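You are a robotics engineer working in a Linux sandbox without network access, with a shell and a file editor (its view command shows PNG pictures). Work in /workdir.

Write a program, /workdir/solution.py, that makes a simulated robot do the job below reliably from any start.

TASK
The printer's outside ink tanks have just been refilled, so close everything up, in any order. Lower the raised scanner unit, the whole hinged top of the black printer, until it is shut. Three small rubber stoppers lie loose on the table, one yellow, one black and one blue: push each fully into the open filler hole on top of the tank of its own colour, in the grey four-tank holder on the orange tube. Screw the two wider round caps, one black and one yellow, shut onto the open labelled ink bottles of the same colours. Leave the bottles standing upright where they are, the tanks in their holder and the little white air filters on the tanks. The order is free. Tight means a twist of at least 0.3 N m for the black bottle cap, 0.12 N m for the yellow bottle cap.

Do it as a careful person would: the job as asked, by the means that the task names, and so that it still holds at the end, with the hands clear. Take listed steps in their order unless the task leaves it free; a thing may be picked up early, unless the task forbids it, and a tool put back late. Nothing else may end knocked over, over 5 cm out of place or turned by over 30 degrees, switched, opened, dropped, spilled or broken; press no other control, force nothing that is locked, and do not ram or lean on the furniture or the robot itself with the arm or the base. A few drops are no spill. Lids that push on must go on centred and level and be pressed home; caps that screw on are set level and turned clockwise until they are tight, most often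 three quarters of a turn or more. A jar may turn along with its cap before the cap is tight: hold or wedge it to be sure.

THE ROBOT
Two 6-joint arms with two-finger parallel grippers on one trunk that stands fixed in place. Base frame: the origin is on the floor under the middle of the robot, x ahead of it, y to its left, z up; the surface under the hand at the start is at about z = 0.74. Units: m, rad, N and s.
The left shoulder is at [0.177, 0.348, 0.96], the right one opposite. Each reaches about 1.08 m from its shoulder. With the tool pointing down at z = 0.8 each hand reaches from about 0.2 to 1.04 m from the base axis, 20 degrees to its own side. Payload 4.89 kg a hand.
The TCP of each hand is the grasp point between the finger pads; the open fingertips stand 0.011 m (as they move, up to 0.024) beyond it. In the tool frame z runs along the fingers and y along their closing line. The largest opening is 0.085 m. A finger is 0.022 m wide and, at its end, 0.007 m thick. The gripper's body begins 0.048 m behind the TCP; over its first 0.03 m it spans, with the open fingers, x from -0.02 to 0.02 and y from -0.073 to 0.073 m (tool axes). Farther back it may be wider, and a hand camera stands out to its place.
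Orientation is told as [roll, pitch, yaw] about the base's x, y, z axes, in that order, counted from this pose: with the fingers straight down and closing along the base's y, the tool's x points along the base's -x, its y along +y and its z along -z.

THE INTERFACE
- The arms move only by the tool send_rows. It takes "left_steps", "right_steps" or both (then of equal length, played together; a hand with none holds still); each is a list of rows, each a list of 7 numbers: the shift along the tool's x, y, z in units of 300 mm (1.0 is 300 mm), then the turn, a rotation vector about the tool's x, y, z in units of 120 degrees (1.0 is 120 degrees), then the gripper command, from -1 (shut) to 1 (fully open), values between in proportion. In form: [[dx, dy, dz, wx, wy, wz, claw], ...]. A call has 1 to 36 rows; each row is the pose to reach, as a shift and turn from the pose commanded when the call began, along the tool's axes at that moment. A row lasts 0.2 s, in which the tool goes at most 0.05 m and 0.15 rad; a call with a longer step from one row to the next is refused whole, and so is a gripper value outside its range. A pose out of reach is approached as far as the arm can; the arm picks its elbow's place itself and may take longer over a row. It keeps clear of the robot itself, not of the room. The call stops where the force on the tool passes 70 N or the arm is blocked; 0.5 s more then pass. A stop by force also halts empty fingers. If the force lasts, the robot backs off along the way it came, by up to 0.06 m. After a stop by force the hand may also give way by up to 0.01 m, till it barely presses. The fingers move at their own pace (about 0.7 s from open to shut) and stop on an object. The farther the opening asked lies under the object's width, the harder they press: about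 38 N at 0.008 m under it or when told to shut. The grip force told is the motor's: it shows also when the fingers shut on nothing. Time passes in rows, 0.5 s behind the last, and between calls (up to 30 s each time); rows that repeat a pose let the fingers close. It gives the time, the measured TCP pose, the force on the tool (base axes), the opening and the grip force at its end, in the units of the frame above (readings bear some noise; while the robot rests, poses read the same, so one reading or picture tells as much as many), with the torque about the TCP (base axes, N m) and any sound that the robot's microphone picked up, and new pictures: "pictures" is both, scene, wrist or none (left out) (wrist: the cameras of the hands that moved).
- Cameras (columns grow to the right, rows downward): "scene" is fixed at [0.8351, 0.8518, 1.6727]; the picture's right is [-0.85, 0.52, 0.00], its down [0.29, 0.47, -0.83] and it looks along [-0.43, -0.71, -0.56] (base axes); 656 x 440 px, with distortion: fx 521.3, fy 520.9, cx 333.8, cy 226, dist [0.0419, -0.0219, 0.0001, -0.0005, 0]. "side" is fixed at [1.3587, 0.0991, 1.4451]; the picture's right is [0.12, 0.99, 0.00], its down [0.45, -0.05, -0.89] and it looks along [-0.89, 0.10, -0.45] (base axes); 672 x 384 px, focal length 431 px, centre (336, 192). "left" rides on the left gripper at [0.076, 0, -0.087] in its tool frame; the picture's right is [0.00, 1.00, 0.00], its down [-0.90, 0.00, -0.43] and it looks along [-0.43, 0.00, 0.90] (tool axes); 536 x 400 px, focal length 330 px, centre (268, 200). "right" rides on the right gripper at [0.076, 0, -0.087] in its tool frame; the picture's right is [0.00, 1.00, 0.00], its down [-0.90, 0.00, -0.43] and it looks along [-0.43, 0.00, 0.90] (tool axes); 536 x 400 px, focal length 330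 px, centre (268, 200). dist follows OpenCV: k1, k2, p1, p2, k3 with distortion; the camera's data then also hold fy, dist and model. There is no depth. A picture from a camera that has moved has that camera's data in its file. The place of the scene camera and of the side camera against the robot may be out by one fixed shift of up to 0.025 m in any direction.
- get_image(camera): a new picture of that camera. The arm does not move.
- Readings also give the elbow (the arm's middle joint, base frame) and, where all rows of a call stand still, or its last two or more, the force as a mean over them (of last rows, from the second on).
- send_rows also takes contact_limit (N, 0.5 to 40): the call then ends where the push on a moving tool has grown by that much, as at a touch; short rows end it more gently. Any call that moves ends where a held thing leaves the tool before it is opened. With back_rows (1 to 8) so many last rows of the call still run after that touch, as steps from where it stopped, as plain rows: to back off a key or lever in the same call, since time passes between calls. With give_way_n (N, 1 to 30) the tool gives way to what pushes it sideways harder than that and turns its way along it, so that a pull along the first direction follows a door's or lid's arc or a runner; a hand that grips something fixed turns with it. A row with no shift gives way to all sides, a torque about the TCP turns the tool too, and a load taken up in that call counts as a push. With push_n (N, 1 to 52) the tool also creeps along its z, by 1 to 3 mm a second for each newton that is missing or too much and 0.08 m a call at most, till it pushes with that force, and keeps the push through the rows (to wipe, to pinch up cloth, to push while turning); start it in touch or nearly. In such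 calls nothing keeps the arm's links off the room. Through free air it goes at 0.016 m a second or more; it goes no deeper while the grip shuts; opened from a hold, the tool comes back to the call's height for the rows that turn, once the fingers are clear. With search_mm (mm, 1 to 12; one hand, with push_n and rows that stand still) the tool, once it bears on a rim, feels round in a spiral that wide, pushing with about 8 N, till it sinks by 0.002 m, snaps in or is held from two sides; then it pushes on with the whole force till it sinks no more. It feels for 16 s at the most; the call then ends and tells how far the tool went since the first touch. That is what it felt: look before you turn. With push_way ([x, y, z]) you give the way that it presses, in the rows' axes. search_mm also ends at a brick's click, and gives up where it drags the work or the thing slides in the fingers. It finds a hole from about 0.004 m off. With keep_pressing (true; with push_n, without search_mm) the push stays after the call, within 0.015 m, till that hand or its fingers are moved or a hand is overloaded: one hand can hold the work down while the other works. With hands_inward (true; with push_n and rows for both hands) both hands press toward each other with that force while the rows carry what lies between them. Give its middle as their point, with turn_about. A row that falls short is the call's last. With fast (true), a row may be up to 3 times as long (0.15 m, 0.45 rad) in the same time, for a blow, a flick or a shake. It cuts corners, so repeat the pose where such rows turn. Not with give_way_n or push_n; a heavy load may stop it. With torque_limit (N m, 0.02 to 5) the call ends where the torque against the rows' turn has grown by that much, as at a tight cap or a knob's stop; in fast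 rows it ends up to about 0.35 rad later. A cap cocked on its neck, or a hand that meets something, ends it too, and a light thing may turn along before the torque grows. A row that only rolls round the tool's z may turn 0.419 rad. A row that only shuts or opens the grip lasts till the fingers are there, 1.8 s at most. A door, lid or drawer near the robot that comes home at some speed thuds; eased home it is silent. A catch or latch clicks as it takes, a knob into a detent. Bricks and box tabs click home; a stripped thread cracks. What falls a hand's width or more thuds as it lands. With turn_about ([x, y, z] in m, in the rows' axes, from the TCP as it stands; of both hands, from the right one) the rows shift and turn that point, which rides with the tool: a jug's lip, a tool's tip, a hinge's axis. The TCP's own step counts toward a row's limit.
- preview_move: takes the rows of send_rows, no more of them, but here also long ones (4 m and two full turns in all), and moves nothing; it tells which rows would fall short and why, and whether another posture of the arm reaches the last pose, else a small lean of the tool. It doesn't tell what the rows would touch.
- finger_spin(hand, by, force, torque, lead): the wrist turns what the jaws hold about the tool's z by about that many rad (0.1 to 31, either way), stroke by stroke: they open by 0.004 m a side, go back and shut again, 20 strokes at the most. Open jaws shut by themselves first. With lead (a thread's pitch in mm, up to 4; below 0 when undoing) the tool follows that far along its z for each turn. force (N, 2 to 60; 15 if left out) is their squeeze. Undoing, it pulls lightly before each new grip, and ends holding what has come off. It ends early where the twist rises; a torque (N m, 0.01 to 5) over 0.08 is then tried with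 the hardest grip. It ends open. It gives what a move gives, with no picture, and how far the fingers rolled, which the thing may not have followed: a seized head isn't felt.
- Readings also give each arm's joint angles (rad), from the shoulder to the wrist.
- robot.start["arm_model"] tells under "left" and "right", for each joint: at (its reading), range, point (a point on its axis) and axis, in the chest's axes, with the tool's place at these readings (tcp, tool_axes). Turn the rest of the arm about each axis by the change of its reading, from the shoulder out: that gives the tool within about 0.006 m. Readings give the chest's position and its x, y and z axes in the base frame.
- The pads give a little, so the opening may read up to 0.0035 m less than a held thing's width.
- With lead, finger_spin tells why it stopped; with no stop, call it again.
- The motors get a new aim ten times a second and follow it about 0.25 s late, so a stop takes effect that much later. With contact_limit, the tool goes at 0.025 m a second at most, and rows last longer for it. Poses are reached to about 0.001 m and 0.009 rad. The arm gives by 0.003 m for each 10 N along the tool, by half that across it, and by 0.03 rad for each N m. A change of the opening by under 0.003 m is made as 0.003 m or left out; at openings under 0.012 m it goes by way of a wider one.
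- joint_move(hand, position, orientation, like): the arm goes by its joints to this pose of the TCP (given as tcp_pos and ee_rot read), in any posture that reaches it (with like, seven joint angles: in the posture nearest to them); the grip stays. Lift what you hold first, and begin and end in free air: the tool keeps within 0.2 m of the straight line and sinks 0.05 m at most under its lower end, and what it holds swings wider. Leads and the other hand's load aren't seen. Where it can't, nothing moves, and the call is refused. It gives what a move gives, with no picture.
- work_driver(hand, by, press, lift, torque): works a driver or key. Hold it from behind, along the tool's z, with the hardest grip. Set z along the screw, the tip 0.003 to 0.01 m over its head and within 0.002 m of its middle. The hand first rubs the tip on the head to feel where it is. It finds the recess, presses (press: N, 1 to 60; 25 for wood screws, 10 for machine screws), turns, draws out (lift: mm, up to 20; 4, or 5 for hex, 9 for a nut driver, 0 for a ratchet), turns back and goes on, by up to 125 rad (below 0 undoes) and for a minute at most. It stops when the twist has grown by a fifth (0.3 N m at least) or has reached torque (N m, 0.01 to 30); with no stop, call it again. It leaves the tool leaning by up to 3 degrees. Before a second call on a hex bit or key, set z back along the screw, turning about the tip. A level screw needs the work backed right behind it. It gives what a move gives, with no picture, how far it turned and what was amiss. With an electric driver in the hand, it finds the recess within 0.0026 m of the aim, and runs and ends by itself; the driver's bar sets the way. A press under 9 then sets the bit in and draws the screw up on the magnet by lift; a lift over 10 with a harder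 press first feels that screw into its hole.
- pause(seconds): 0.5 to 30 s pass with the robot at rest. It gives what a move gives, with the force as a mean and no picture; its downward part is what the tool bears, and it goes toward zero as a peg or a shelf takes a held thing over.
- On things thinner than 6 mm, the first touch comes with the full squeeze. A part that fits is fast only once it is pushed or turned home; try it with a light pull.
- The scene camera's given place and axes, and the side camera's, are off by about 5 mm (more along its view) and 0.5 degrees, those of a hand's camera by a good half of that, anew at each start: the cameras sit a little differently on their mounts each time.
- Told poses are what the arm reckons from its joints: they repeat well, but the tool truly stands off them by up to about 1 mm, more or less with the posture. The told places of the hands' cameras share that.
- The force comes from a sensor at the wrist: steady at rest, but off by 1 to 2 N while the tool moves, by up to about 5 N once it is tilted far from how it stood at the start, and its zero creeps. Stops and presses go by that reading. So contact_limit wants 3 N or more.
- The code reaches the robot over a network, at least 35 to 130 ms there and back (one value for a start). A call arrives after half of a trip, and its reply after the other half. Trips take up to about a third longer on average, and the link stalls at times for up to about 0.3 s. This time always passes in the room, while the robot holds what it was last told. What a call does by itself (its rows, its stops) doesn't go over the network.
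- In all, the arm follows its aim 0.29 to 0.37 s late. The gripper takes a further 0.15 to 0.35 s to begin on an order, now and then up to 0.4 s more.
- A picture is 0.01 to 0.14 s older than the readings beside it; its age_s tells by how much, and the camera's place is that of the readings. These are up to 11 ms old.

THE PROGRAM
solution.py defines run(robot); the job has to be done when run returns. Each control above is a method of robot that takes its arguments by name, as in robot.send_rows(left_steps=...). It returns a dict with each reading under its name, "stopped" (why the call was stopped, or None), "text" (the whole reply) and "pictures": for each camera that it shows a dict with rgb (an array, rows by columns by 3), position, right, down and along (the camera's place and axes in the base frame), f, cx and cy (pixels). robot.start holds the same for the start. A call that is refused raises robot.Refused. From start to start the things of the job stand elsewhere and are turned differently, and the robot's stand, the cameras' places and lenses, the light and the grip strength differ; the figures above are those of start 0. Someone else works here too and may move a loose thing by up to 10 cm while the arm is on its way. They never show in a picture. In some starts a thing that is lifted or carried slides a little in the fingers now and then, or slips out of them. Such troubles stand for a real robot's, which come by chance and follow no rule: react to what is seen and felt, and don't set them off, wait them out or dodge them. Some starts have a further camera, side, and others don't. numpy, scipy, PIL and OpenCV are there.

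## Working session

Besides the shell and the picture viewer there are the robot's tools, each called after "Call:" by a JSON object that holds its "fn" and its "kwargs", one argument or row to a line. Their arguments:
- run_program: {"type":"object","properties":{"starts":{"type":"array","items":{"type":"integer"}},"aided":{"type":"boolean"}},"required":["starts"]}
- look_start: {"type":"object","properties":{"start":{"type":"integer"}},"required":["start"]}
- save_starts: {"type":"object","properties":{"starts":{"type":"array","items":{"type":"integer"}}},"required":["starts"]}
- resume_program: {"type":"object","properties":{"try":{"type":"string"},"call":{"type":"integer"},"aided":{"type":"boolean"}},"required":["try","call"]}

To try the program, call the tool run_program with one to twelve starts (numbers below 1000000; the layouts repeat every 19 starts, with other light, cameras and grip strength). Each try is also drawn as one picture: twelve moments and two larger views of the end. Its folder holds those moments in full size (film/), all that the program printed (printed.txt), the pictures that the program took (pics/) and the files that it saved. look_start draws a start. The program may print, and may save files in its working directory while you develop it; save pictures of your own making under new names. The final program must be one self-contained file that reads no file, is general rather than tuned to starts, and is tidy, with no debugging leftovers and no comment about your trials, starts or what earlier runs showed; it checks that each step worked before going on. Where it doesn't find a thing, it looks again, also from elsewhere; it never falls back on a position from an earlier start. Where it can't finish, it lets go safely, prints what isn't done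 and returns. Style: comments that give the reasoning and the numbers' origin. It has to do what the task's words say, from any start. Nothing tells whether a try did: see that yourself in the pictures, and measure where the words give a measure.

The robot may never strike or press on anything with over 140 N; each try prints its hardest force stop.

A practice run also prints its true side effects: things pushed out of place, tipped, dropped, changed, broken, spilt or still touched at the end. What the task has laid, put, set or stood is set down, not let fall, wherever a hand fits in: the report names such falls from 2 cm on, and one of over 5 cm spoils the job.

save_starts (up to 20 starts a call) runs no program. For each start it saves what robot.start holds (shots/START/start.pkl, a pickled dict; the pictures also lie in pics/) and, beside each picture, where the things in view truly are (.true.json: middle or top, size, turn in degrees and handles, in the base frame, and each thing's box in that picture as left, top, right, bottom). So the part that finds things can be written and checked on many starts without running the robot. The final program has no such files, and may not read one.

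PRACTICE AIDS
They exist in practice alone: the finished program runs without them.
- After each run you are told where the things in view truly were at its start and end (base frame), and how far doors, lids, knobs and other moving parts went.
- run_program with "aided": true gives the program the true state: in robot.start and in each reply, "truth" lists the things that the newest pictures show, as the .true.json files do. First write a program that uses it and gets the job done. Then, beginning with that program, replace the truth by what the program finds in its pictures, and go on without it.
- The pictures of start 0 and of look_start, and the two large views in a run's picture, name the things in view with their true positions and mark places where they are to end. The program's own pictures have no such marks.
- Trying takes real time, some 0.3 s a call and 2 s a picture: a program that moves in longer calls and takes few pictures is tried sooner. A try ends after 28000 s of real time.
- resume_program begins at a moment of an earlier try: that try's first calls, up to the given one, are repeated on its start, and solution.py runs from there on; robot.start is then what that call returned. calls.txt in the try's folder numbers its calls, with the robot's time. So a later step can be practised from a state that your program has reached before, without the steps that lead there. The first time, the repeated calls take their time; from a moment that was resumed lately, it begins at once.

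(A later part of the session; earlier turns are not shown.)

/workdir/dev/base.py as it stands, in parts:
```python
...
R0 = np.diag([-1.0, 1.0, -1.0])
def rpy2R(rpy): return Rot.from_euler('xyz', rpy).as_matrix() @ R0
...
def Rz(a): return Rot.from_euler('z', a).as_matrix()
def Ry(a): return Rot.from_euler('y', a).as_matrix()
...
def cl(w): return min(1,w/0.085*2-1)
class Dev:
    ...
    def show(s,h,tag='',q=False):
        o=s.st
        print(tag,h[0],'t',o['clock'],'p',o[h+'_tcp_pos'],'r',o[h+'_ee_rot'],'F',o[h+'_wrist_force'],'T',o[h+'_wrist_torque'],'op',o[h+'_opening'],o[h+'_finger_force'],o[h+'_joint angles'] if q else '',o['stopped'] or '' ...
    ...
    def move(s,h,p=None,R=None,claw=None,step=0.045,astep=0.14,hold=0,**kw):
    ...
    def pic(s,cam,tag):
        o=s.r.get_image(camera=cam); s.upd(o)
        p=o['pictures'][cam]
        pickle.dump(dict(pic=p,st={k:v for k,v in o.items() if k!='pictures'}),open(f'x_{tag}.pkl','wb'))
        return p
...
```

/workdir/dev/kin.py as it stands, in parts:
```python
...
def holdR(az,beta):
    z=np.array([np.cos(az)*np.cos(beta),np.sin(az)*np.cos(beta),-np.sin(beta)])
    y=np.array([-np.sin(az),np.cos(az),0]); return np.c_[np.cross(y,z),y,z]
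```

Call:
{"fn": "resume_program", "kwargs": {
  "try": "006_start0",
  "call": 53
}}

```text
start 0: the program ran to its end; ended at 61 s after 11 calls; force stops 0; side effects: none; picture: runs/007_start0/film.png
truly, at the start (base frame, m): scanner unit middle [0.954, 0.239, 0.987], turned to 31.3 degrees (shut 0.0, open 50.0); cyan tank stopper middle [0.33, -0.05, 0.748], turned -90.0 degrees; cyan ink tank middle [0.552, -0.052, 0.782], turned -90.0 degrees; yellow tank stopper middle [0.37, 0.02, 0.748], turned -90.0 degrees; yellow ink tank middle [0.508, -0.008, 0.782], turned -90.0 degrees; black tank stopper middle [0.39, -0.11, 0.748], turned -90.0 degrees; black ink tank middle [0.507, -0.052, 0.782], turned -90.0 degrees; black ink bottle middle [0.435, -0.183, 0.801], turned -84.0 degrees; yellow ink bottle middle [0.431, 0.138, 0.801], turned -127.0 degrees; spray bottle trigger middle [0.555, 0.587, 0.965], turned to -0.0 degrees (shut 0.0, open 20.0)
truly, at the end (base frame, m): scanner unit middle [0.919, 0.239, 0.91], turned to 0.2 degrees (shut 0.0, open 50.0); cyan tank stopper middle [0.33, -0.05, 0.748], turned -90.0 degrees; cyan ink tank middle [0.552, -0.052, 0.782], turned -90.0 degrees; yellow tank stopper middle [0.37, 0.02, 0.748], turned -90.0 degrees; yellow ink tank middle [0.508, -0.008, 0.782], turned -90.0 degrees; black tank stopper middle [0.39, -0.11, 0.748], turned -90.0 degrees; black ink tank middle [0.507, -0.052, 0.782], turned -90.0 degrees; black ink bottle middle [0.435, -0.183, 0.801], turned -84.0 degrees; yellow ink bottle middle [0.431, 0.138, 0.801], turned -127.0 degrees; yellow bottle cap middle [0.31, 0.15, 0.748], turned -90.0 degrees; ink tube middle [0.573, 0.108, 0.825]; magenta tank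 stopper middle [0.552, -0.008, 0.825], turned -90.0 degrees; magenta ink tank middle [0.552, -0.008, 0.782], turned -90.0 degrees; ink tank holder middle [0.53, -0.03, 0.746], turned -90.0 degrees; start key middle [0.713, 0.168, 0.858], slid to -0.0 (shut 0.0, open 0.001); stop key middle [0.713, 0.2, 0.858], slid to -0.0 (shut 0.0, open 0.001)
truly, parts that move: scanner unit turns from 0 (shut) to 50 (open) degrees: 31.3 at the start, -0 to 31.3 on the way, 0.2 at the end; spray bottle trigger turns from 0 (shut) to 20 (open) degrees: -0 at the start, -0 to -0 on the way, -0 at the end; document lid turns from 0 (shut) to 100 (open) degrees: -0 at the start, -0 to -0 on the way, -0 at the end; minus key slides from 0 (shut) to 1 (open) mm: -0 at the start, -0 to -0 on the way, -0 at the end; plus key slides from 0 (shut) to 1 (open) mm: -0 at the start, -0 to -0 on the way, -0 at the end; copy key slides from 0 (shut) to 1 (open) mm: -0 at the start, -0 to -0 on the way, -0 at the end; test key slides from 0 (shut) to 1 (open) mm: -0 at the start, -0 to -0 on the way, -0 at the end; clean key slides from 0 (shut) to 1 (open) mm: -0 at the start, -0 to -0 on the way, -0 at the end
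l l t 50.9 p [0.3756, 0.135, 1.0211] r [-0.651, -1.143, -0.808] F [1.3, 2.8, 2.3] T [0.08, 0.11, -0.23] op 0.0235 0.0 [-0.267, 0.304, 0.0, 2.196, -1.159, -0.389, 1.288] 
r r t 55.8 p [0.3614, 0.1203, 1.221] r [-0.003, 0.002, 1.564] F [0.2, -0.2, -0.8] T [0.03, 0.01, 0.0] op 0.0853 0.1 [0.845, 0.297, 0.0, 1.026, 1.323, 1.574, -0.719] 
l l t 56.7 p [0.3728, 0.1369, 1.0135] r [-0.585, -1.185, -0.887] F [1.2, 3.3, 2.1] T [0.04, 0.1, -0.24] op 0.0235 0.0 [-0.279, 0.333, 0.0, 2.224, -1.162, -0.384, 1.18]
```

```bash
cd /workdir; cat > dev/e6.py <<'E'
def run(robot):
    d=Dev(robot); h='left'
    R1=holdR(-0.6,0.2)
    d.move(h,[0.5,0.05,1.05],holdR(-0.6,0.5),claw=cl(0.024)); d.show(h,'l',1)
    Rr=R1@Rz(-np.pi/2)
    d.move(h,[0.5,0.05,0.98],Rr); d.show(h,'l',1)
    d.move('right',[0.36,-0.1,1.3],Rz(1.2)@R0)
    d.move('right',[0.44,0.06,1.2],Rz(1.2)@R0); d.show('right','r',1); d.pic('right','g1')
    d.move(h,[0.5,0.05,0.98],R1@Rz(-0.5)); d.show(h,'l',1); d.pic('right','g2')
    d.move(h,claw=cl(0.06),hold=4); d.pic('right','g3')
    d.move(h,claw=-1,hold=4); d.pic('right','g4')
E
cat dev/base.py dev/kin.py dev/e6.py > solution.py
cat > dev/rect.py <<'E'
import sys; sys.path.insert(0,'dev')
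from base import *
def proj(p,X):
    d=X-p['position']; z=d@p['along']; return np.stack([p['cx']+p['f']*(d@p['right'])/z,p['cy']+p['f']*(d@p['down'])/z],-1)
run=sys.argv[1]; ims=[]
for tag,ax in (('g1',0),('g2',1),('g3',1),('g4',1)):
    o=pickle.load(open(f'{run}/x_{tag}.pkl','rb')); p=o['pic']; t=np.array(o['st']['left_tcp_pos']); R=rpy2R(o['st']['left_ee_rot'])
    u,v=np.meshgrid(np.arange(-0.12,0.12,0.0005),np.arange(-0.2,0.04,0.0005))
    X=t+u[...,None]*R[:,ax]+v[...,None]*R[:,2]
    uv=proj(p,X).astype(np.float32); im=cv2.remap(p['rgb'][:,:,::-1],uv[...,0],uv[...,1],cv2.INTER_CUBIC)
    im=(255*(im/255.)**0.55).astype(np.uint8)
    for k in range(0,480,40):
        cv2.line(im,(k,0),(k,480),(0,255,0) if k!=240 else (0,0,255),1); cv2.line(im,(0,k),(480,k),(0,255,0) if k!=400 else (0,0,255),1)
    ims.append(im)
cv2.imwrite('v/a.png',np.hstack(ims))
E
```

```text
(no output)
```

Call:
{"fn": "resume_program", "kwargs": {
  "try": "006_start0",
  "call": 53
}}

```text
start 0: the program ran to its end; ended at 61 s after 11 calls; force stops 0; side effects: none; picture: runs/008_start0/film.png
truly, at the start (base frame, m): scanner unit middle [0.954, 0.239, 0.987], turned to 31.3 degrees (shut 0.0, open 50.0); cyan tank stopper middle [0.33, -0.05, 0.748], turned -90.0 degrees; cyan ink tank middle [0.552, -0.052, 0.782], turned -90.0 degrees; yellow tank stopper middle [0.37, 0.02, 0.748], turned -90.0 degrees; yellow ink tank middle [0.508, -0.008, 0.782], turned -90.0 degrees; black tank stopper middle [0.39, -0.11, 0.748], turned -90.0 degrees; black ink tank middle [0.507, -0.052, 0.782], turned -90.0 degrees; black ink bottle middle [0.435, -0.183, 0.801], turned -84.0 degrees; yellow ink bottle middle [0.431, 0.138, 0.801], turned -127.0 degrees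; spray bottle trigger middle [0.555, 0.587, 0.965], turned to -0.0 degrees (shut 0.0, open 20.0)
truly, at the end (base frame, m): scanner unit middle [0.919, 0.239, 0.91], turned to 0.2 degrees (shut 0.0, open 50.0); cyan tank stopper middle [0.33, -0.05, 0.748], turned -90.0 degrees; cyan ink tank middle [0.552, -0.052, 0.782], turned -90.0 degrees; yellow tank stopper middle [0.37, 0.02, 0.748], turned -90.0 degrees; yellow ink tank middle [0.508, -0.008, 0.782], turned -90.0 degrees; black tank stopper middle [0.39, -0.11, 0.748], turned -90.0 degrees; black ink tank middle [0.507, -0.052, 0.782], turned -90.0 degrees; black ink bottle middle [0.435, -0.183, 0.801], turned -84.0 degrees; yellow ink bottle middle [0.431, 0.138, 0.801], turned -127.0 degrees; air filter middle [0.519, -0.018, 0.83], turned -90.0 degrees; air filter middle [0.541, -0.018, 0.83], turned -90.0 degrees; magenta tank stopper middle [0.552, -0.008, 0.825], turned -90.0 degrees; air filter middle [0.519, -0.042, 0.83], turned -90.0 degrees; ink tube middle [0.573, 0.108, 0.825]; air filter middle [0.541, -0.042, 0.83], turned -90.0 degrees; magenta ink tank middle [0.552, -0.008, 0.782], turned -90.0 degrees
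truly, parts that move: scanner unit turns from 0 (shut) to 50 (open) degrees: 31.3 at the start, 0.2 to 31.3 on the way, 0.2 at the end; spray bottle trigger turns from 0 (shut) to 20 (open) degrees: -0 at the start, -0 to -0 on the way, -0 at the end
l l t 50.0 p [0.5002, 0.0501, 1.0508] r [0.007, -1.07, -0.613] F [2.0, 3.9, 0.2] T [-0.34, 0.07, -0.54] op 0.0235 0.1 [0.377, 0.042, 0.0, 1.868, -0.173, -1.374, 3.028] 
l l t 50.9 p [0.5008, 0.0514, 1.0489] r [-0.068, -1.07, -0.534] F [2.0, 3.2, 0.7] T [-0.25, 0.11, -0.47] op 0.0235 0.0 [0.37, 0.042, 0.0, 1.874, -0.166, -1.36, 3.061] 
r r t 55.1 p [0.4413, 0.0597, 1.2012] r [0.002, -0.002, 1.197] F [0.5, 0.4, -0.6] T [-0.05, 0.08, 0.0] op 0.0853 0.1 [0.677, 0.269, 0.0, 1.114, 1.382, 1.569, -0.52] 
l l t 56.1 p [0.501, 0.0521, 1.0479] r [-0.067, -1.079, -0.534] F [1.6, 3.8, 0.7] T [-0.28, 0.08, -0.52] op 0.0235 0.0 [0.367, 0.04, 0.0, 1.883, -0.15, -1.356, 3.061]
```

```bash
cd /workdir; python3 dev/rect.py $(ls -d runs/* | tail -1)
```

```text
Traceback (most recent call last):
  File "/workdir/dev/rect.py", line 7, in <module>
    o=pickle.load(open(f'{run}/x_{tag}.pkl','rb')); p=o['pic']; t=np.array(o['st']['left_tcp_pos']); R=rpy2R(o['st']['left_ee_rot'])
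                                                                           ~~~~~~~^^^^^^^^^^^^^^^^
KeyError: 'left_tcp_pos'
```

View /workdir/v/a.png

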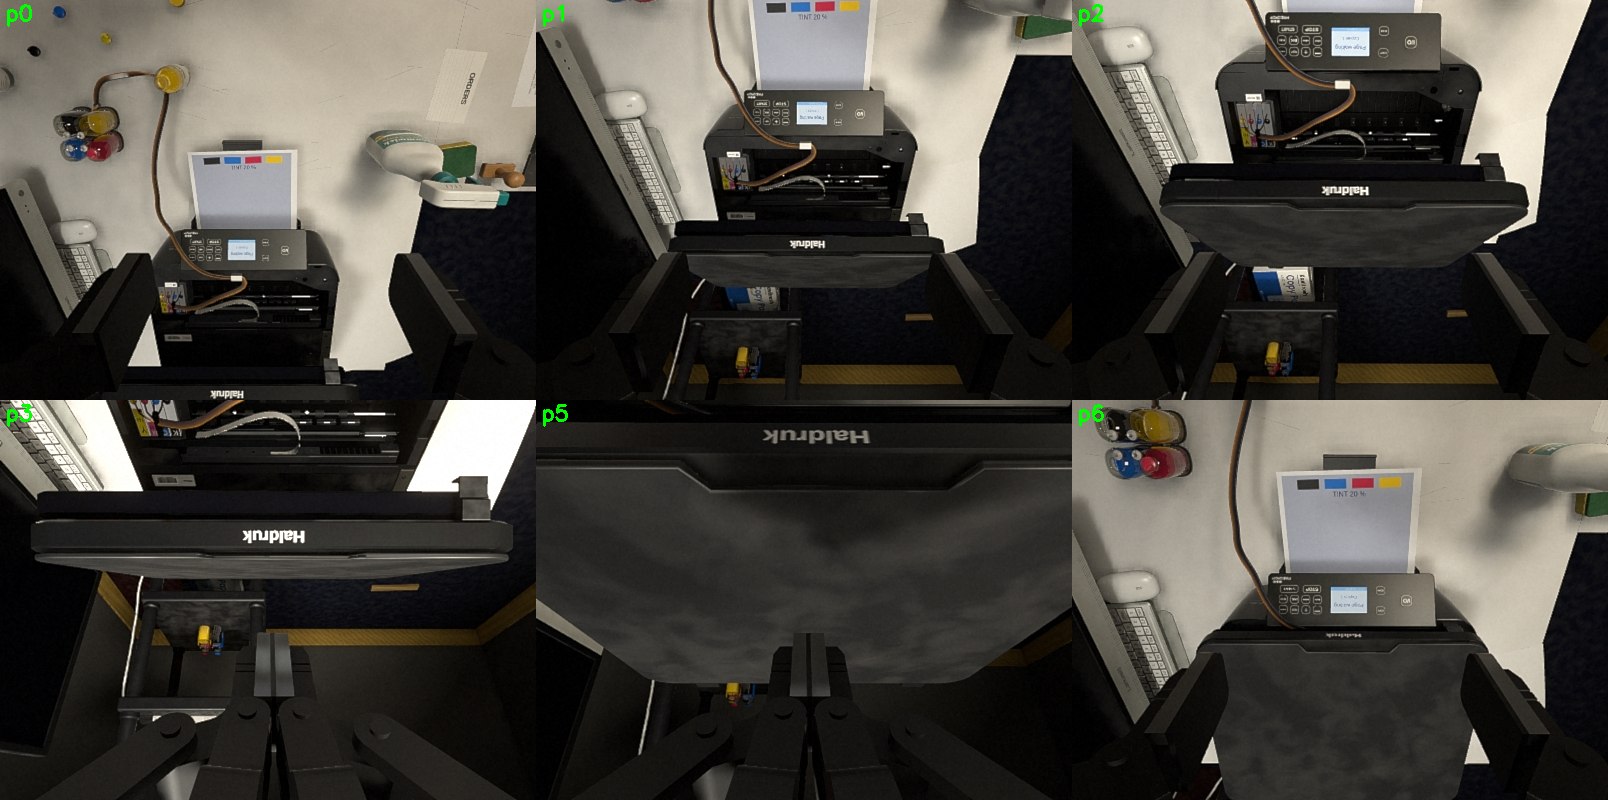

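```bash
cd /workdir; sed -i "s/st={k:v for k,v in o.items() if k!='pictures'}/st={k:v for k,v in s.st.items() if k!='pictures'}/" dev/base.py; cat > dev/e6.py <<'E'
def run(robot):
    d=Dev(robot); h='left'
    R1=holdR(-0.7,0.2)
    d.move(h,[0.5,0.05,1.05],holdR(-0.8,0.5),claw=cl(0.024)); d.show(h,'l',1)
    Rr=R1@Rz(np.pi/2)
    d.move(h,[0.5,0.05,0.98],Rr); d.show(h,'l',1)
    d.move('right',[0.36,-0.1,1.3],Rz(1.2)@R0)
    d.move('right',[0.44,0.07,1.2],Rz(1.2)@R0); d.show('right','r',1); d.pic('right','g1')
    d.move(h,[0.5,0.05,0.98],R1@Rz(0.1)); d.show(h,'l',1); d.pic('right','g2')
    d.move(h,claw=cl(0.06),hold=4); d.pic('right','g3')
    d.move(h,claw=-1,hold=4); d.pic('right','g4')
E
cat dev/base.py dev/kin.py dev/e6.py > solution.py
```

```text
(no output)
```

Call:
{"fn": "resume_program", "kwargs": {
  "try": "006_start0",
  "call": 53
}}

```text
start 0: the program ran to its end; ended at 66 s after 11 calls; force stops 0; side effects: none; picture: runs/009_start0/film.png
truly, at the start (base frame, m): scanner unit middle [0.954, 0.239, 0.987], turned to 31.3 degrees (shut 0.0, open 50.0); cyan tank stopper middle [0.33, -0.05, 0.748], turned -90.0 degrees; cyan ink tank middle [0.552, -0.052, 0.782], turned -90.0 degrees; yellow tank stopper middle [0.37, 0.02, 0.748], turned -90.0 degrees; yellow ink tank middle [0.508, -0.008, 0.782], turned -90.0 degrees; black tank stopper middle [0.39, -0.11, 0.748], turned -90.0 degrees; black ink tank middle [0.507, -0.052, 0.782], turned -90.0 degrees; black ink bottle middle [0.435, -0.183, 0.801], turned -84.0 degrees; yellow ink bottle middle [0.431, 0.138, 0.801], turned -127.0 degrees; spray bottle trigger middle [0.555, 0.587, 0.965], turned to -0.0 degrees (shut 0.0, open 20.0)
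truly, at the end (base frame, m): scanner unit middle [0.919, 0.239, 0.91], turned to 0.2 degrees (shut 0.0, open 50.0); cyan tank stopper middle [0.33, -0.05, 0.748], turned -90.0 degrees; cyan ink tank middle [0.552, -0.052, 0.782], turned -90.0 degrees; yellow tank stopper middle [0.37, 0.02, 0.748], turned -90.0 degrees; yellow ink tank middle [0.508, -0.008, 0.782], turned -90.0 degrees; black tank stopper middle [0.39, -0.11, 0.748], turned -90.0 degrees; black ink tank middle [0.507, -0.052, 0.782], turned -90.0 degrees; black ink bottle middle [0.435, -0.183, 0.801], turned -84.0 degrees; yellow ink bottle middle [0.431, 0.138, 0.801], turned -127.0 degrees; air filter middle [0.519, -0.018, 0.83], turned -90.0 degrees; air filter middle [0.541, -0.018, 0.83], turned -90.0 degrees; magenta tank stopper middle [0.552, -0.008, 0.825], turned -90.0 degrees; air filter middle [0.519, -0.042, 0.83], turned -90.0 degrees; ink tube middle [0.573, 0.108, 0.825]; air filter middle [0.541, -0.042, 0.83], turned -90.0 degrees; magenta ink tank middle [0.552, -0.008, 0.782], turned -90.0 degrees
truly, parts that move: scanner unit turns from 0 (shut) to 50 (open) degrees: 31.3 at the start, 0.2 to 31.3 on the way, 0.2 at the end; spray bottle trigger turns from 0 (shut) to 20 (open) degrees: -0 at the start, -0 to -0 on the way, -0 at the end
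l l t 49.8 p [0.4999, 0.0501, 1.0514] r [-0.002, -1.074, -0.805] F [1.5, 3.4, 0.7] T [-0.24, 0.11, -0.44] op 0.0235 0.1 [0.26, 0.054, 0.0, 1.862, -0.22, -1.096, 2.861] 
l l t 52.9 p [0.5004, 0.0502, 0.9813] r [1.372, 0.005, -2.269] F [2.3, 4.6, 0.9] T [-0.16, 0.08, -0.69] op 0.0235 0.0 [0.291, 0.084, 0.0, 2.201, 0.497, -1.173, 1.48] 
r r t 57.8 p [0.4422, 0.0692, 1.2013] r [0.002, 0.0, 1.194] F [-0.3, -0.5, -0.4] T [0.06, -0.03, 0.03] op 0.0853 0.1 [0.689, 0.291, 0.0, 1.086, 1.375, 1.569, -0.504] 
l l t 60.7 p [0.5005, 0.0503, 0.9812] r [0.457, -1.347, -1.171] F [2.1, 4.9, 0.8] T [-0.16, 0.03, -0.7] op 0.0235 0.1 [0.288, 0.084, 0.0, 2.201, 0.494, -1.162, 2.953]
```

```bash
cd /workdir; python3 dev/rect.py $(ls -d runs/* | tail -1)
```

```text
(no output)
```

View /workdir/v/a.png

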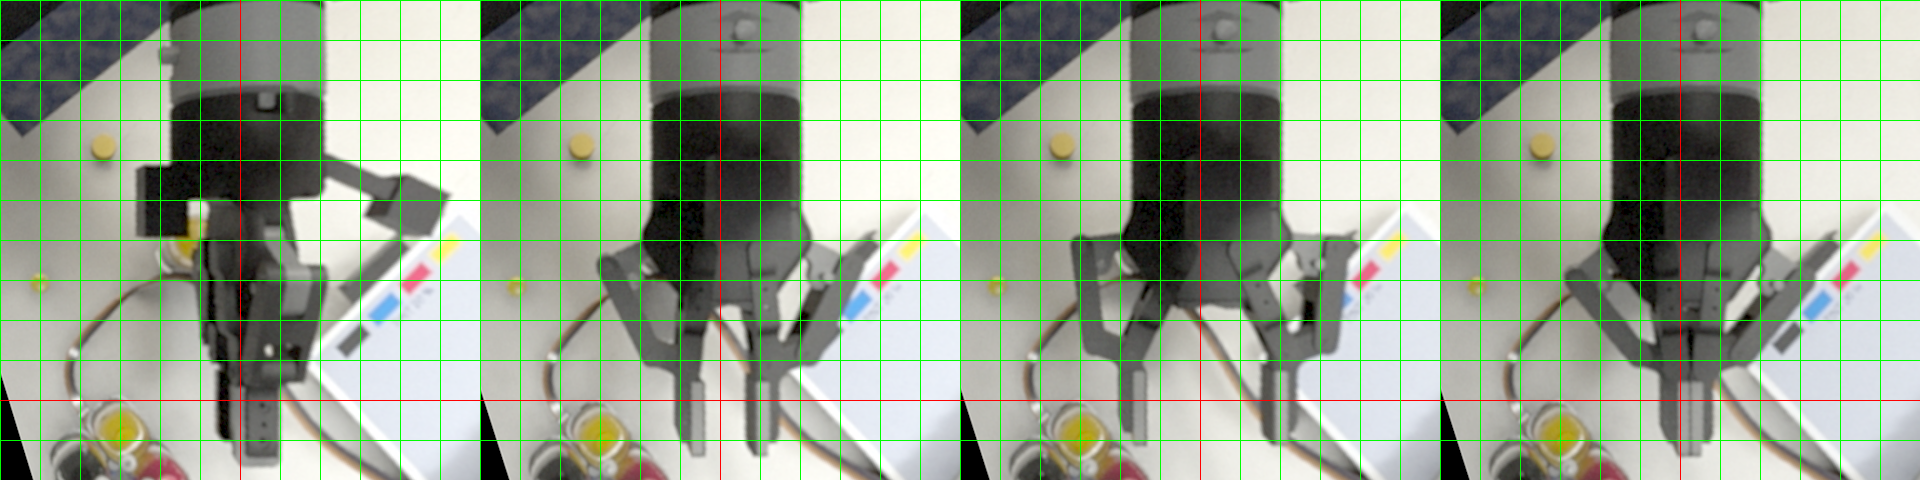

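```bash
cd /workdir; cat > dev/e7.py <<'E'
def run(robot):
    d=Dev(robot); T={t['name']:np.array(t['centre']) for t in robot.start['truth']}
    c=np.round((T['black ink tank'][:2]+0.0225-[0.03,0.02])/0.05)*0.05+[0.03,0.02]
    pickle.dump(dict(c=c,T=T,start={k:v for k,v in robot.start.items() if k!='pictures'}),open('meta.pkl','wb'))
    F=Ry(-0.6)@R0
    d.move('right',[0.33,-0.42,1.24],R0); d.pic('right','s0')
    d.move('left',[0.33,0.38,1.24],R0); d.pic('left','s1')
    d.move('left',[0.47,0.38,1.33],F); d.pic('left','f1')
    d.move('right',[0.47,-0.40,1.33],F); d.pic('right','f0')
    d.move('right',[0.47,-0.15,1.33],F); d.pic('right','f2')
    d.move('right',[0.33,-0.15,1.24],R0); d.pic('right','s2')
    d.move('right',[0.30,-0.50,1.24],R0)
    d.move('left',[0.47,0.12,1.33],F); d.pic('left','f3')
    d.move('left',[0.33,0.12,1.24],R0); d.pic('left','s3')
    h='left'
    d.move(h,[0.4,0.1,1.0],R0)
    for i,(z,a) in enumerate(((0.95,-2.3),(0.95,-0.785),(0.95,0.785),(0.95,1.9),(0.89,1.9),(0.89,0.785),(0.89,-0.785),(0.89,-2.3))):
        d.move(h,[*c,z],Rz(a)@R0,astep=0.14); d.pic(h,'t%d'%i)
    for n,o in (('sc',(-0.2,-0.02)),('sk',(-0.14,-0.08)),('sy',(-0.16,0.05)),('cy',(-0.22,0.18))):
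        d.move(h,[*(c+o),0.93],R0); d.pic(h,n+'0')
    d.move(h,[*(c+o),0.93],Rz(-2.0)@R0); d.pic(h,n+'1')
    b=T['yellow ink bottle'][:2]
    for i,(z,a) in enumerate(((0.93,-2.0),(0.89,-2.0),(0.89,0),(0.89,2.0),(0.93,2.0))):
        d.move(h,[*b,z],Rz(a)@R0); d.pic(h,'by%d'%i)
    d.move(h,[0.35,0.4,1.2],R0)
    h='right'
    d.move(h,[*(c+(-0.2,-0.2)),1.0],R0)
    for i,(z,a) in enumerate(((0.93,0),(0.93,2.0))):
        d.move(h,[*(c+(-0.2,-0.2)),z],Rz(a)@R0); d.pic(h,'ck%d'%i)
    b=T['black ink bottle'][:2]
    for i,(z,a) in enumerate(((0.93,2.0),(0.89,2.0),(0.89,0),(0.89,-2.0),(0.93,-2.0))):
        d.move(h,[*b,z],Rz(a)@R0); d.pic(h,'bk%d'%i)
        if d.st['stopped']: d.show(h)
E
cat dev/base.py dev/e7.py > solution.py
```

```text
(no output)
```

Call:
{"fn": "run_program", "kwargs": {
  "starts": [1,4,6,8,9,12,13,16,17,18],
  "aided": true
}}

```text
start 1: the program ran to its end; ended at 87 s after 70 calls; force stops 0; side effects: none; picture: runs/010_start1/film.png
truly, at the start (base frame, m): scanner unit middle [0.954, 0.189, 0.987], turned to 31.3 degrees (shut 0.0, open 50.0); cyan tank stopper middle [0.33, -0.1, 0.748], turned -90.0 degrees; cyan ink tank middle [0.552, -0.102, 0.782], turned -90.0 degrees; yellow tank stopper middle [0.37, -0.03, 0.748], turned -90.0 degrees; yellow ink tank middle [0.508, -0.058, 0.782], turned -90.0 degrees; black tank stopper middle [0.39, -0.16, 0.748], turned -90.0 degrees; black ink tank middle [0.508, -0.102, 0.782], turned -90.0 degrees; black ink bottle middle [0.357, -0.483, 0.801], turned -66.0 degrees; yellow ink bottle middle [0.377, 0.326, 0.801], turned 31.0 degrees; spray bottle trigger middle [0.555, 0.537, 0.965], turned to -0.0 degrees (shut 0.0, open 20.0)
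truly, at the end (base frame, m): scanner unit middle [0.954, 0.189, 0.987], turned to 31.3 degrees (shut 0.0, open 50.0); cyan tank stopper middle [0.33, -0.1, 0.748], turned -90.0 degrees; cyan ink tank middle [0.552, -0.102, 0.782], turned -90.0 degrees; yellow tank stopper middle [0.37, -0.03, 0.748], turned -90.0 degrees; yellow ink tank middle [0.508, -0.058, 0.782], turned -90.0 degrees; black tank stopper middle [0.39, -0.16, 0.748], turned -90.0 degrees; black ink tank middle [0.508, -0.102, 0.782], turned -90.0 degrees; black ink bottle middle [0.357, -0.483, 0.801], turned -66.0 degrees; yellow ink bottle middle [0.377, 0.326, 0.801], turned 31.0 degrees; black bottle cap middle [0.33, -0.28, 0.748], turned -90.0 degrees; waste ink beaker middle [0.57, -0.565, 0.778], turned -90.0 degrees; funnel middle [0.575, -0.365, 0.769], turned -70.0 degrees; spray bottle trigger middle [0.555, 0.537, 0.965], turned to -0.0 degrees (shut 0.0, open 20.0); printer plug middle [0.6, -0.703, 0.778], turned -90.0 degrees; magenta bottle cap middle [0.715, -0.489, 0.858], turned -84.0 degrees; spray bottle middle [0.555, 0.5, 0.875], turned -90.0 degrees
truly, parts that move: scanner unit turns from 0 (shut) to 50 (open) degrees: 31.3 at the start, 31.3 to 31.3 on the way, 31.3 at the end; spray bottle trigger turns from 0 (shut) to 20 (open) degrees: -0 at the start, -0 to -0 on the way, -0 at the end; scan key slides from 0 (shut) to 1 (open) mm: -0 at the start, -0 to -0 on the way, -0 at the end; power key slides from 0 (shut) to 1 (open) mm: -0 at the start, -0 to -0 on the way, -0 at the end

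start 4: the program ran to its end; ended at 93 s after 70 calls; force stops 0; side effects: none; picture: runs/010_start4/film.png
truly, at the start (base frame, m): scanner unit middle [0.904, 0.239, 0.987], turned to 31.3 degrees (shut 0.0, open 50.0); cyan tank stopper middle [0.28, -0.05, 0.748], turned -90.0 degrees; cyan ink tank middle [0.502, -0.052, 0.782], turned -90.0 degrees; yellow tank stopper middle [0.32, 0.02, 0.748], turned -90.0 degrees; yellow ink tank middle [0.457, -0.008, 0.782], turned -90.0 degrees; black tank stopper middle [0.34, -0.11, 0.748], turned -90.0 degrees; black ink tank middle [0.457, -0.052, 0.782], turned -90.0 degrees; black ink bottle middle [0.45, -0.416, 0.801], turned 173.0 degrees; yellow ink bottle middle [0.42, 0.111, 0.801], turned -169.0 degrees
truly, at the end (base frame, m): scanner unit middle [0.904, 0.239, 0.987], turned to 31.3 degrees (shut 0.0, open 50.0); cyan tank stopper middle [0.28, -0.05, 0.748], turned -90.0 degrees; cyan ink tank middle [0.502, -0.052, 0.782], turned -90.0 degrees; yellow tank stopper middle [0.32, 0.02, 0.748], turned -90.0 degrees; yellow ink tank middle [0.457, -0.008, 0.782], turned -90.0 degrees; black tank stopper middle [0.34, -0.11, 0.748], turned -90.0 degrees; black ink tank middle [0.457, -0.052, 0.782], turned -90.0 degrees; black ink bottle middle [0.45, -0.416, 0.801], turned 173.0 degrees; yellow ink bottle middle [0.42, 0.111, 0.801], turned -169.0 degrees; waste ink beaker middle [0.52, -0.515, 0.778], turned -90.0 degrees; funnel middle [0.525, -0.315, 0.769], turned -70.0 degrees; cyan bottle cap middle [0.659, -0.377, 0.858], turned -92.0 degrees; magenta bottle cap middle [0.665, -0.439, 0.858], turned -84.0 degrees; cyan ink bottle middle [0.659, -0.377, 0.801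], turned -92.0 degrees; magenta ink bottle middle [0.665, -0.439, 0.801], turned -84.0 degrees; printer plug middle [0.55, -0.653, 0.778], turned -90.0 degrees
truly, parts that move: scanner unit turns from 0 (shut) to 50 (open) degrees: 31.3 at the start, 31.3 to 31.3 on the way, 31.3 at the end; spray bottle trigger turns from 0 (shut) to 20 (open) degrees: -0 at the start, -0 to -0 on the way, -0 at the end; computer power button slides from 0 (shut) to 2 (open) mm: -0 at the start, -0 to -0 on the way, -0 at the end

start 6: the program ran to its end; ended at 90 s after 70 calls; force stops 0; side effects: none; picture: runs/010_start6/film.png
truly, at the start (base frame, m): scanner unit middle [1.004, 0.189, 0.987], turned to 31.3 degrees (shut 0.0, open 50.0); cyan tank stopper middle [0.38, -0.1, 0.748], turned -90.0 degrees; cyan ink tank middle [0.602, -0.102, 0.782], turned -90.0 degrees; yellow tank stopper middle [0.42, -0.03, 0.748], turned -90.0 degrees; yellow ink tank middle [0.558, -0.058, 0.782], turned -90.0 degrees; black tank stopper middle [0.44, -0.16, 0.748], turned -90.0 degrees; black ink tank middle [0.558, -0.102, 0.782], turned -90.0 degrees; black ink bottle middle [0.556, -0.377, 0.801], turned 2.0 degrees; yellow ink bottle middle [0.333, -0.047, 0.801], turned 146.0 degrees; spray bottle trigger middle [0.605, 0.537, 0.965], turned to -0.0 degrees (shut 0.0, open 20.0)
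truly, at the end (base frame, m): scanner unit middle [1.004, 0.189, 0.987], turned to 31.3 degrees (shut 0.0, open 50.0); cyan tank stopper middle [0.38, -0.1, 0.748], turned -90.0 degrees; cyan ink tank middle [0.602, -0.102, 0.782], turned -90.0 degrees; yellow tank stopper middle [0.42, -0.03, 0.748], turned -90.0 degrees; yellow ink tank middle [0.558, -0.058, 0.782], turned -90.0 degrees; black tank stopper middle [0.44, -0.16, 0.748], turned -90.0 degrees; black ink tank middle [0.558, -0.102, 0.782], turned -90.0 degrees; black ink bottle middle [0.556, -0.377, 0.801], turned 2.0 degrees; yellow ink bottle middle [0.333, -0.047, 0.801], turned 146.0 degrees; funnel middle [0.625, -0.365, 0.769], turned -70.0 degrees; cyan ink bottle middle [0.759, -0.427, 0.801], turned -92.0 degrees; waste ink beaker middle [0.62, -0.565, 0.778], turned -90.0 degrees; black bottle cap middle [0.38, -0.28, 0.748], turned -90.0 degrees; magenta ink bottle middle [0.765, -0.489, 0.801], turned -84.0 degrees; air filter middle [0.591, -0.092, 0.83], turned -90.0 degrees; magenta tank stopper middle [0.602, -0.058, 0.825], turned -90.0 degrees
truly, parts that move: scanner unit turns from 0 (shut) to 50 (open) degrees: 31.3 at the start, 31.3 to 31.3 on the way, 31.3 at the end; spray bottle trigger turns from 0 (shut) to 20 (open) degrees: -0 at the start, -0 to -0 on the way, -0 at the end

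start 8: the program ran to its end; ended at 87 s after 70 calls; force stops 0; side effects: none; picture: runs/010_start8/film.png
truly, at the start (base frame, m): scanner unit middle [0.954, 0.339, 0.987], turned to 31.3 degrees (shut 0.0, open 50.0); cyan tank stopper middle [0.33, 0.05, 0.748], turned -90.0 degrees; cyan ink tank middle [0.553, 0.048, 0.782], turned -90.0 degrees; yellow tank stopper middle [0.37, 0.12, 0.748], turned -90.0 degrees; yellow ink tank middle [0.508, 0.092, 0.782], turned -90.0 degrees; black tank stopper middle [0.39, -0.01, 0.748], turned -90.0 degrees; black ink tank middle [0.508, 0.048, 0.782], turned -90.0 degrees; black ink bottle middle [0.386, -0.195, 0.801], turned 66.0 degrees; yellow ink bottle middle [0.41, 0.056, 0.801], turned 116.0 degrees
truly, at the end (base frame, m): scanner unit middle [0.954, 0.339, 0.987], turned to 31.3 degrees (shut 0.0, open 50.0); cyan tank stopper middle [0.33, 0.05, 0.748], turned -90.0 degrees; cyan ink tank middle [0.553, 0.048, 0.782], turned -90.0 degrees; yellow tank stopper middle [0.37, 0.12, 0.748], turned -90.0 degrees; yellow ink tank middle [0.508, 0.092, 0.782], turned -90.0 degrees; black tank stopper middle [0.39, -0.01, 0.748], turned -90.0 degrees; black ink tank middle [0.508, 0.048, 0.782], turned -90.0 degrees; black ink bottle middle [0.386, -0.195, 0.801], turned 66.0 degrees; yellow ink bottle middle [0.41, 0.056, 0.801], turned 116.0 degrees; black bottle cap middle [0.33, -0.13, 0.748], turned -90.0 degrees; funnel middle [0.575, -0.215, 0.769], turned -70.0 degrees; computer power button middle [0.628, -0.056, 0.826], slid to -0.0 (shut 0.0, open 0.002); air filter middle [0.519, 0.058, 0.83], turned -90.0 degrees; air filter middle [0.541, 0.058, 0.83], turned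 -90.0 degrees; air filter middle [0.519, 0.082, 0.83], turned -90.0 degrees; waste ink beaker middle [0.57, -0.415, 0.778], turned -90.0 degrees
truly, parts that move: scanner unit turns from 0 (shut) to 50 (open) degrees: 31.3 at the start, 31.3 to 31.3 on the way, 31.3 at the end; computer power button slides from 0 (shut) to 2 (open) mm: -0 at the start, -0 to -0 on the way, -0 at the end

start 9: the program ran to its end; ended at 91 s after 70 calls; force stops 0; side effects: none; picture: runs/010_start9/film.png
truly, at the start (base frame, m): scanner unit middle [1.004, 0.189, 0.987], turned to 31.3 degrees (shut 0.0, open 50.0); cyan tank stopper middle [0.38, -0.1, 0.748], turned -90.0 degrees; cyan ink tank middle [0.602, -0.102, 0.782], turned -90.0 degrees; yellow tank stopper middle [0.42, -0.03, 0.748], turned -90.0 degrees; yellow ink tank middle [0.558, -0.058, 0.782], turned -90.0 degrees; black tank stopper middle [0.44, -0.16, 0.748], turned -90.0 degrees; black ink tank middle [0.558, -0.102, 0.782], turned -90.0 degrees; black ink bottle middle [0.429, -0.395, 0.801], turned 11.0 degrees; yellow ink bottle middle [0.539, 0.1, 0.801], turned 14.0 degrees
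truly, at the end (base frame, m): scanner unit middle [1.004, 0.189, 0.987], turned to 31.3 degrees (shut 0.0, open 50.0); cyan tank stopper middle [0.38, -0.1, 0.748], turned -90.0 degrees; cyan ink tank middle [0.602, -0.102, 0.782], turned -90.0 degrees; yellow tank stopper middle [0.42, -0.03, 0.748], turned -90.0 degrees; yellow ink tank middle [0.558, -0.058, 0.782], turned -90.0 degrees; black tank stopper middle [0.44, -0.16, 0.748], turned -90.0 degrees; black ink tank middle [0.558, -0.102, 0.782], turned -90.0 degrees; black ink bottle middle [0.429, -0.395, 0.801], turned 11.0 degrees; yellow ink bottle middle [0.539, 0.1, 0.801], turned 14.0 degrees; black bottle cap middle [0.38, -0.28, 0.748], turned -90.0 degrees; funnel middle [0.625, -0.365, 0.769], turned -70.0 degrees; waste ink beaker middle [0.62, -0.565, 0.778], turned -90.0 degrees; cyan bottle cap middle [0.759, -0.427, 0.858], turned -92.0 degrees; magenta bottle cap middle [0.765, -0.489, 0.858], turned -84.0 degrees; cyan ink bottle middle [0.759, -0.427, 0.801], turned -92.0 degrees; spray bottle trigger middle [0.605, 0.537, 0.965], turned to -0.0 degrees (shut 0.0, open 20.0)
truly, parts that move: scanner unit turns from 0 (shut) to 50 (open) degrees: 31.3 at the start, 31.3 to 31.3 on the way, 31.3 at the end; spray bottle trigger turns from 0 (shut) to 20 (open) degrees: -0 at the start, -0 to -0 on the way, -0 at the end

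start 12: the program ran to its end; ended at 85 s after 70 calls; force stops 0; side effects: none; picture: runs/010_start12/film.png
truly, at the start (base frame, m): scanner unit middle [1.054, 0.189, 0.987], turned to 31.3 degrees (shut 0.0, open 50.0); cyan tank stopper middle [0.43, -0.1, 0.748], turned -90.0 degrees; cyan ink tank middle [0.652, -0.102, 0.782], turned -90.0 degrees; yellow tank stopper middle [0.47, -0.03, 0.748], turned -90.0 degrees; yellow ink tank middle [0.608, -0.058, 0.782], turned -90.0 degrees; black tank stopper middle [0.49, -0.16, 0.748], turned -90.0 degrees; black ink tank middle [0.608, -0.102, 0.782], turned -90.0 degrees; black ink bottle middle [0.399, -0.408, 0.801], turned -47.0 degrees; yellow ink bottle middle [0.556, 0.336, 0.801], turned -4.0 degrees; spray bottle trigger middle [0.655, 0.537, 0.965], turned to -0.0 degrees (shut 0.0, open 20.0)
truly, at the end (base frame, m): scanner unit middle [1.054, 0.189, 0.987], turned to 31.3 degrees (shut 0.0, open 50.0); cyan tank stopper middle [0.43, -0.1, 0.748], turned -90.0 degrees; cyan ink tank middle [0.652, -0.102, 0.782], turned -90.0 degrees; yellow tank stopper middle [0.47, -0.03, 0.748], turned -90.0 degrees; yellow ink tank middle [0.608, -0.058, 0.782], turned -90.0 degrees; black tank stopper middle [0.49, -0.16, 0.748], turned -90.0 degrees; black ink tank middle [0.608, -0.102, 0.782], turned -90.0 degrees; black ink bottle middle [0.399, -0.408, 0.801], turned -47.0 degrees; yellow ink bottle middle [0.556, 0.336, 0.801], turned -4.0 degrees; black bottle cap middle [0.43, -0.28, 0.748], turned -90.0 degrees; funnel middle [0.675, -0.365, 0.769], turned -70.0 degrees; waste ink beaker middle [0.67, -0.565, 0.778], turned -90.0 degrees; spray bottle trigger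 middle [0.655, 0.537, 0.965], turned to -0.0 degrees (shut 0.0, open 20.0); cyan bottle cap middle [0.809, -0.427, 0.858], turned -92.0 degrees; magenta bottle cap middle [0.815, -0.489, 0.858], turned -84.0 degrees; ink tank holder middle [0.63, -0.08, 0.746], turned -90.0 degrees
truly, parts that move: scanner unit turns from 0 (shut) to 50 (open) degrees: 31.3 at the start, 31.3 to 31.3 on the way, 31.3 at the end; spray bottle trigger turns from 0 (shut) to 20 (open) degrees: -0 at the start, -0 to -0 on the way, -0 at the end; power key slides from 0 (shut) to 1 (open) mm: -0 at the start, -0 to -0 on the way, -0 at the end; control panel turns from 0 (shut) to 72 (open) degrees: 57 at the start, 57 to 57 on the way, 57 at the end; stop key slides from 0 (shut) to 1 (open) mm: -0 at the start, -0 to -0 on the way, -0 at the end

start 13: the program ran to its end; ended at 87 s after 70 calls; force stops 0; side effects: none; picture: runs/010_start13/film.png
truly, at the start (base frame, m): scanner unit middle [1.004, 0.19, 0.987], turned to 31.3 degrees (shut 0.0, open 50.0); cyan tank stopper middle [0.38, -0.1, 0.748], turned -90.0 degrees; cyan ink tank middle [0.603, -0.102, 0.782], turned -90.0 degrees; yellow tank stopper middle [0.42, -0.03, 0.748], turned -90.0 degrees; yellow ink tank middle [0.558, -0.058, 0.782], turned -90.0 degrees; black tank stopper middle [0.44, -0.16, 0.748], turned -90.0 degrees; black ink tank middle [0.557, -0.102, 0.782], turned -90.0 degrees; black ink bottle middle [0.464, -0.307, 0.801], turned -77.0 degrees; yellow ink bottle middle [0.478, -0.063, 0.801], turned 169.0 degrees; spray bottle trigger middle [0.605, 0.537, 0.965], turned to -0.0 degrees (shut 0.0, open 20.0)
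truly, at the end (base frame, m): scanner unit middle [1.004, 0.19, 0.987], turned to 31.3 degrees (shut 0.0, open 50.0); cyan tank stopper middle [0.38, -0.1, 0.748], turned -90.0 degrees; cyan ink tank middle [0.603, -0.102, 0.782], turned -90.0 degrees; yellow tank stopper middle [0.42, -0.03, 0.748], turned -90.0 degrees; yellow ink tank middle [0.558, -0.058, 0.782], turned -90.0 degrees; black tank stopper middle [0.44, -0.16, 0.748], turned -90.0 degrees; black ink tank middle [0.557, -0.102, 0.782], turned -90.0 degrees; black ink bottle middle [0.464, -0.307, 0.801], turned -77.0 degrees; yellow ink bottle middle [0.478, -0.063, 0.801], turned 169.0 degrees; black bottle cap middle [0.38, -0.28, 0.748], turned -90.0 degrees; funnel middle [0.625, -0.365, 0.769], turned -70.0 degrees; air filter middle [0.569, -0.092, 0.83], turned -90.0 degrees; air filter middle [0.591, -0.092, 0.83], turned -90.0 degrees; air filter middle [0.569, -0.068, 0.83], turned -90.0 degrees; air filter middle [0.591, -0.068, 0.83], turned -90.0 degrees; magenta tank stopper middle [0.602, -0.058, 0.825], turned -90.0 degrees
truly, parts that move: scanner unit turns from 0 (shut) to 50 (open) degrees: 31.3 at the start, 31.3 to 31.3 on the way, 31.3 at the end; spray bottle trigger turns from 0 (shut) to 20 (open) degrees: -0 at the start, -0 to -0 on the way, -0 at the end

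start 16: the program ran to its end; ended at 88 s after 70 calls; force stops 0; side effects: none; picture: runs/010_start16/film.png
truly, at the start (base frame, m): scanner unit middle [1.054, 0.189, 0.987], turned to 31.3 degrees (shut 0.0, open 50.0); cyan tank stopper middle [0.43, -0.1, 0.748], turned -90.0 degrees; cyan ink tank middle [0.652, -0.102, 0.782], turned -90.0 degrees; yellow tank stopper middle [0.47, -0.03, 0.748], turned -90.0 degrees; yellow ink tank middle [0.608, -0.058, 0.782], turned -90.0 degrees; black tank stopper middle [0.49, -0.16, 0.748], turned -90.0 degrees; black ink tank middle [0.608, -0.102, 0.782], turned -90.0 degrees; black ink bottle middle [0.518, -0.302, 0.801], turned -88.0 degrees; yellow ink bottle middle [0.492, 0.018, 0.801], turned -170.0 degrees
truly, at the end (base frame, m): scanner unit middle [1.054, 0.189, 0.987], turned to 31.3 degrees (shut 0.0, open 50.0); cyan tank stopper middle [0.43, -0.1, 0.748], turned -90.0 degrees; cyan ink tank middle [0.652, -0.102, 0.782], turned -90.0 degrees; yellow tank stopper middle [0.47, -0.03, 0.748], turned -90.0 degrees; yellow ink tank middle [0.608, -0.058, 0.782], turned -90.0 degrees; black tank stopper middle [0.49, -0.16, 0.748], turned -90.0 degrees; black ink tank middle [0.608, -0.102, 0.782], turned -90.0 degrees; black ink bottle middle [0.518, -0.302, 0.801], turned -88.0 degrees; yellow ink bottle middle [0.492, 0.018, 0.801], turned -170.0 degrees; black bottle cap middle [0.43, -0.28, 0.748], turned -90.0 degrees; funnel middle [0.675, -0.365, 0.769], turned -70.0 degrees; magenta tank stopper middle [0.652, -0.058, 0.825], turned -90.0 degrees; ink tank holder middle [0.63, -0.08, 0.746], turned -90.0 degrees; magenta ink tank middle [0.652, -0.058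, 0.782], turned -90.0 degrees; waste ink beaker middle [0.67, -0.565, 0.778], turned -90.0 degrees; mouse button middle [0.859, -0.186, 0.752], slid to -0.0 (shut 0.0, open 0.001)
truly, parts that move: scanner unit turns from 0 (shut) to 50 (open) degrees: 31.3 at the start, 31.3 to 31.3 on the way, 31.3 at the end; spray bottle trigger turns from 0 (shut) to 20 (open) degrees: -0 at the start, -0 to -0 on the way, -0 at the end; mouse button slides from 0 (shut) to 1 (open) mm: -0 at the start, -0 to -0 on the way, -0 at the end

start 17: the program ran to its end; ended at 86 s after 70 calls; force stops 0; side effects: none; picture: runs/010_start17/film.png
truly, at the start (base frame, m): scanner unit middle [0.954, 0.289, 0.987], turned to 31.3 degrees (shut 0.0, open 50.0); cyan tank stopper middle [0.33, 0.0, 0.748], turned -90.0 degrees; cyan ink tank middle [0.553, -0.002, 0.782], turned -90.0 degrees; yellow tank stopper middle [0.37, 0.07, 0.748], turned -90.0 degrees; yellow ink tank middle [0.508, 0.042, 0.782], turned -90.0 degrees; black tank stopper middle [0.39, -0.06, 0.748], turned -90.0 degrees; black ink tank middle [0.508, -0.002, 0.782], turned -90.0 degrees; black ink bottle middle [0.403, -0.264, 0.801], turned -5.0 degrees; yellow ink bottle middle [0.298, 0.145, 0.801], turned 42.0 degrees; air filter middle [0.519, 0.008, 0.83], turned -90.0 degrees
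truly, at the end (base frame, m): scanner unit middle [0.954, 0.289, 0.987], turned to 31.3 degrees (shut 0.0, open 50.0); cyan tank stopper middle [0.33, 0.0, 0.748], turned -90.0 degrees; cyan ink tank middle [0.553, -0.002, 0.782], turned -90.0 degrees; yellow tank stopper middle [0.37, 0.07, 0.748], turned -90.0 degrees; yellow ink tank middle [0.508, 0.042, 0.782], turned -90.0 degrees; black tank stopper middle [0.39, -0.06, 0.748], turned -90.0 degrees; black ink tank middle [0.508, -0.002, 0.782], turned -90.0 degrees; black ink bottle middle [0.403, -0.264, 0.801], turned -5.0 degrees; yellow ink bottle middle [0.298, 0.145, 0.801], turned 42.0 degrees; black bottle cap middle [0.33, -0.18, 0.748], turned -90.0 degrees; funnel middle [0.575, -0.265, 0.769], turned -70.0 degrees; waste ink beaker middle [0.57, -0.465, 0.778], turned -90.0 degrees; magenta tank stopper middle [0.553, 0.042, 0.825], turned -90.0 degrees; ink tank holder middle [0.53, 0.02, 0.746], turned -90.0 degrees; magenta ink tank middle [0.553, 0.042, 0.782], turned -90.0 degrees; printer plug middle [0.6, -0.603, 0.778], turned -90.0 degrees
truly, parts that move: scanner unit turns from 0 (shut) to 50 (open) degrees: 31.3 at the start, 31.3 to 31.3 on the way, 31.3 at the end; spray bottle trigger turns from 0 (shut) to 20 (open) degrees: -0 at the start, -0 to -0 on the way, -0 at the end

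start 18: the program ran to its end; ended at 91 s after 70 calls; force stops 0; side effects: none; picture: runs/010_start18/film.png
truly, at the start (base frame, m): scanner unit middle [0.904, 0.189, 0.987], turned to 31.3 degrees (shut 0.0, open 50.0); cyan tank stopper middle [0.28, -0.1, 0.748], turned -90.0 degrees; cyan ink tank middle [0.502, -0.102, 0.782], turned -90.0 degrees; yellow tank stopper middle [0.32, -0.03, 0.748], turned -90.0 degrees; yellow ink tank middle [0.458, -0.058, 0.782], turned -90.0 degrees; black tank stopper middle [0.34, -0.16, 0.748], turned -90.0 degrees; black ink tank middle [0.458, -0.102, 0.782], turned -90.0 degrees; black ink bottle middle [0.38, -0.253, 0.801], turned 167.0 degrees; yellow ink bottle middle [0.307, 0.225, 0.801], turned 135.0 degrees; spray bottle trigger middle [0.505, 0.537, 0.965], turned to -0.0 degrees (shut 0.0, open 20.0); spray bottle middle [0.505, 0.5, 0.875], turned -90.0 degrees
truly, at the end (base frame, m): scanner unit middle [0.904, 0.189, 0.987], turned to 31.3 degrees (shut 0.0, open 50.0); cyan tank stopper middle [0.28, -0.1, 0.748], turned -90.0 degrees; cyan ink tank middle [0.502, -0.102, 0.782], turned -90.0 degrees; yellow tank stopper middle [0.32, -0.03, 0.748], turned -90.0 degrees; yellow ink tank middle [0.458, -0.058, 0.782], turned -90.0 degrees; black tank stopper middle [0.34, -0.16, 0.748], turned -90.0 degrees; black ink tank middle [0.458, -0.102, 0.782], turned -90.0 degrees; black ink bottle middle [0.38, -0.253, 0.801], turned 167.0 degrees; yellow ink bottle middle [0.307, 0.225, 0.801], turned 135.0 degrees; black bottle cap middle [0.28, -0.28, 0.748], turned -90.0 degrees; funnel middle [0.525, -0.365, 0.769], turned -70.0 degrees; magenta tank stopper middle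 [0.502, -0.058, 0.825], turned -90.0 degrees; ink tank holder middle [0.48, -0.08, 0.746], turned -90.0 degrees; magenta ink tank middle [0.502, -0.058, 0.782], turned -90.0 degrees; spray bottle trigger middle [0.505, 0.537, 0.965], turned to -0.0 degrees (shut 0.0, open 20.0); ink tube middle [0.519, 0.061, 0.819]
truly, parts that move: scanner unit turns from 0 (shut) to 50 (open) degrees: 31.3 at the start, 31.3 to 31.3 on the way, 31.3 at the end; spray bottle trigger turns from 0 (shut) to 20 (open) degrees: -0 at the start, -0 to -0 on the way, -0 at the end; scan key slides from 0 (shut) to 1 (open) mm: -0 at the start, -0 to -0 on the way, -0 at the end
```

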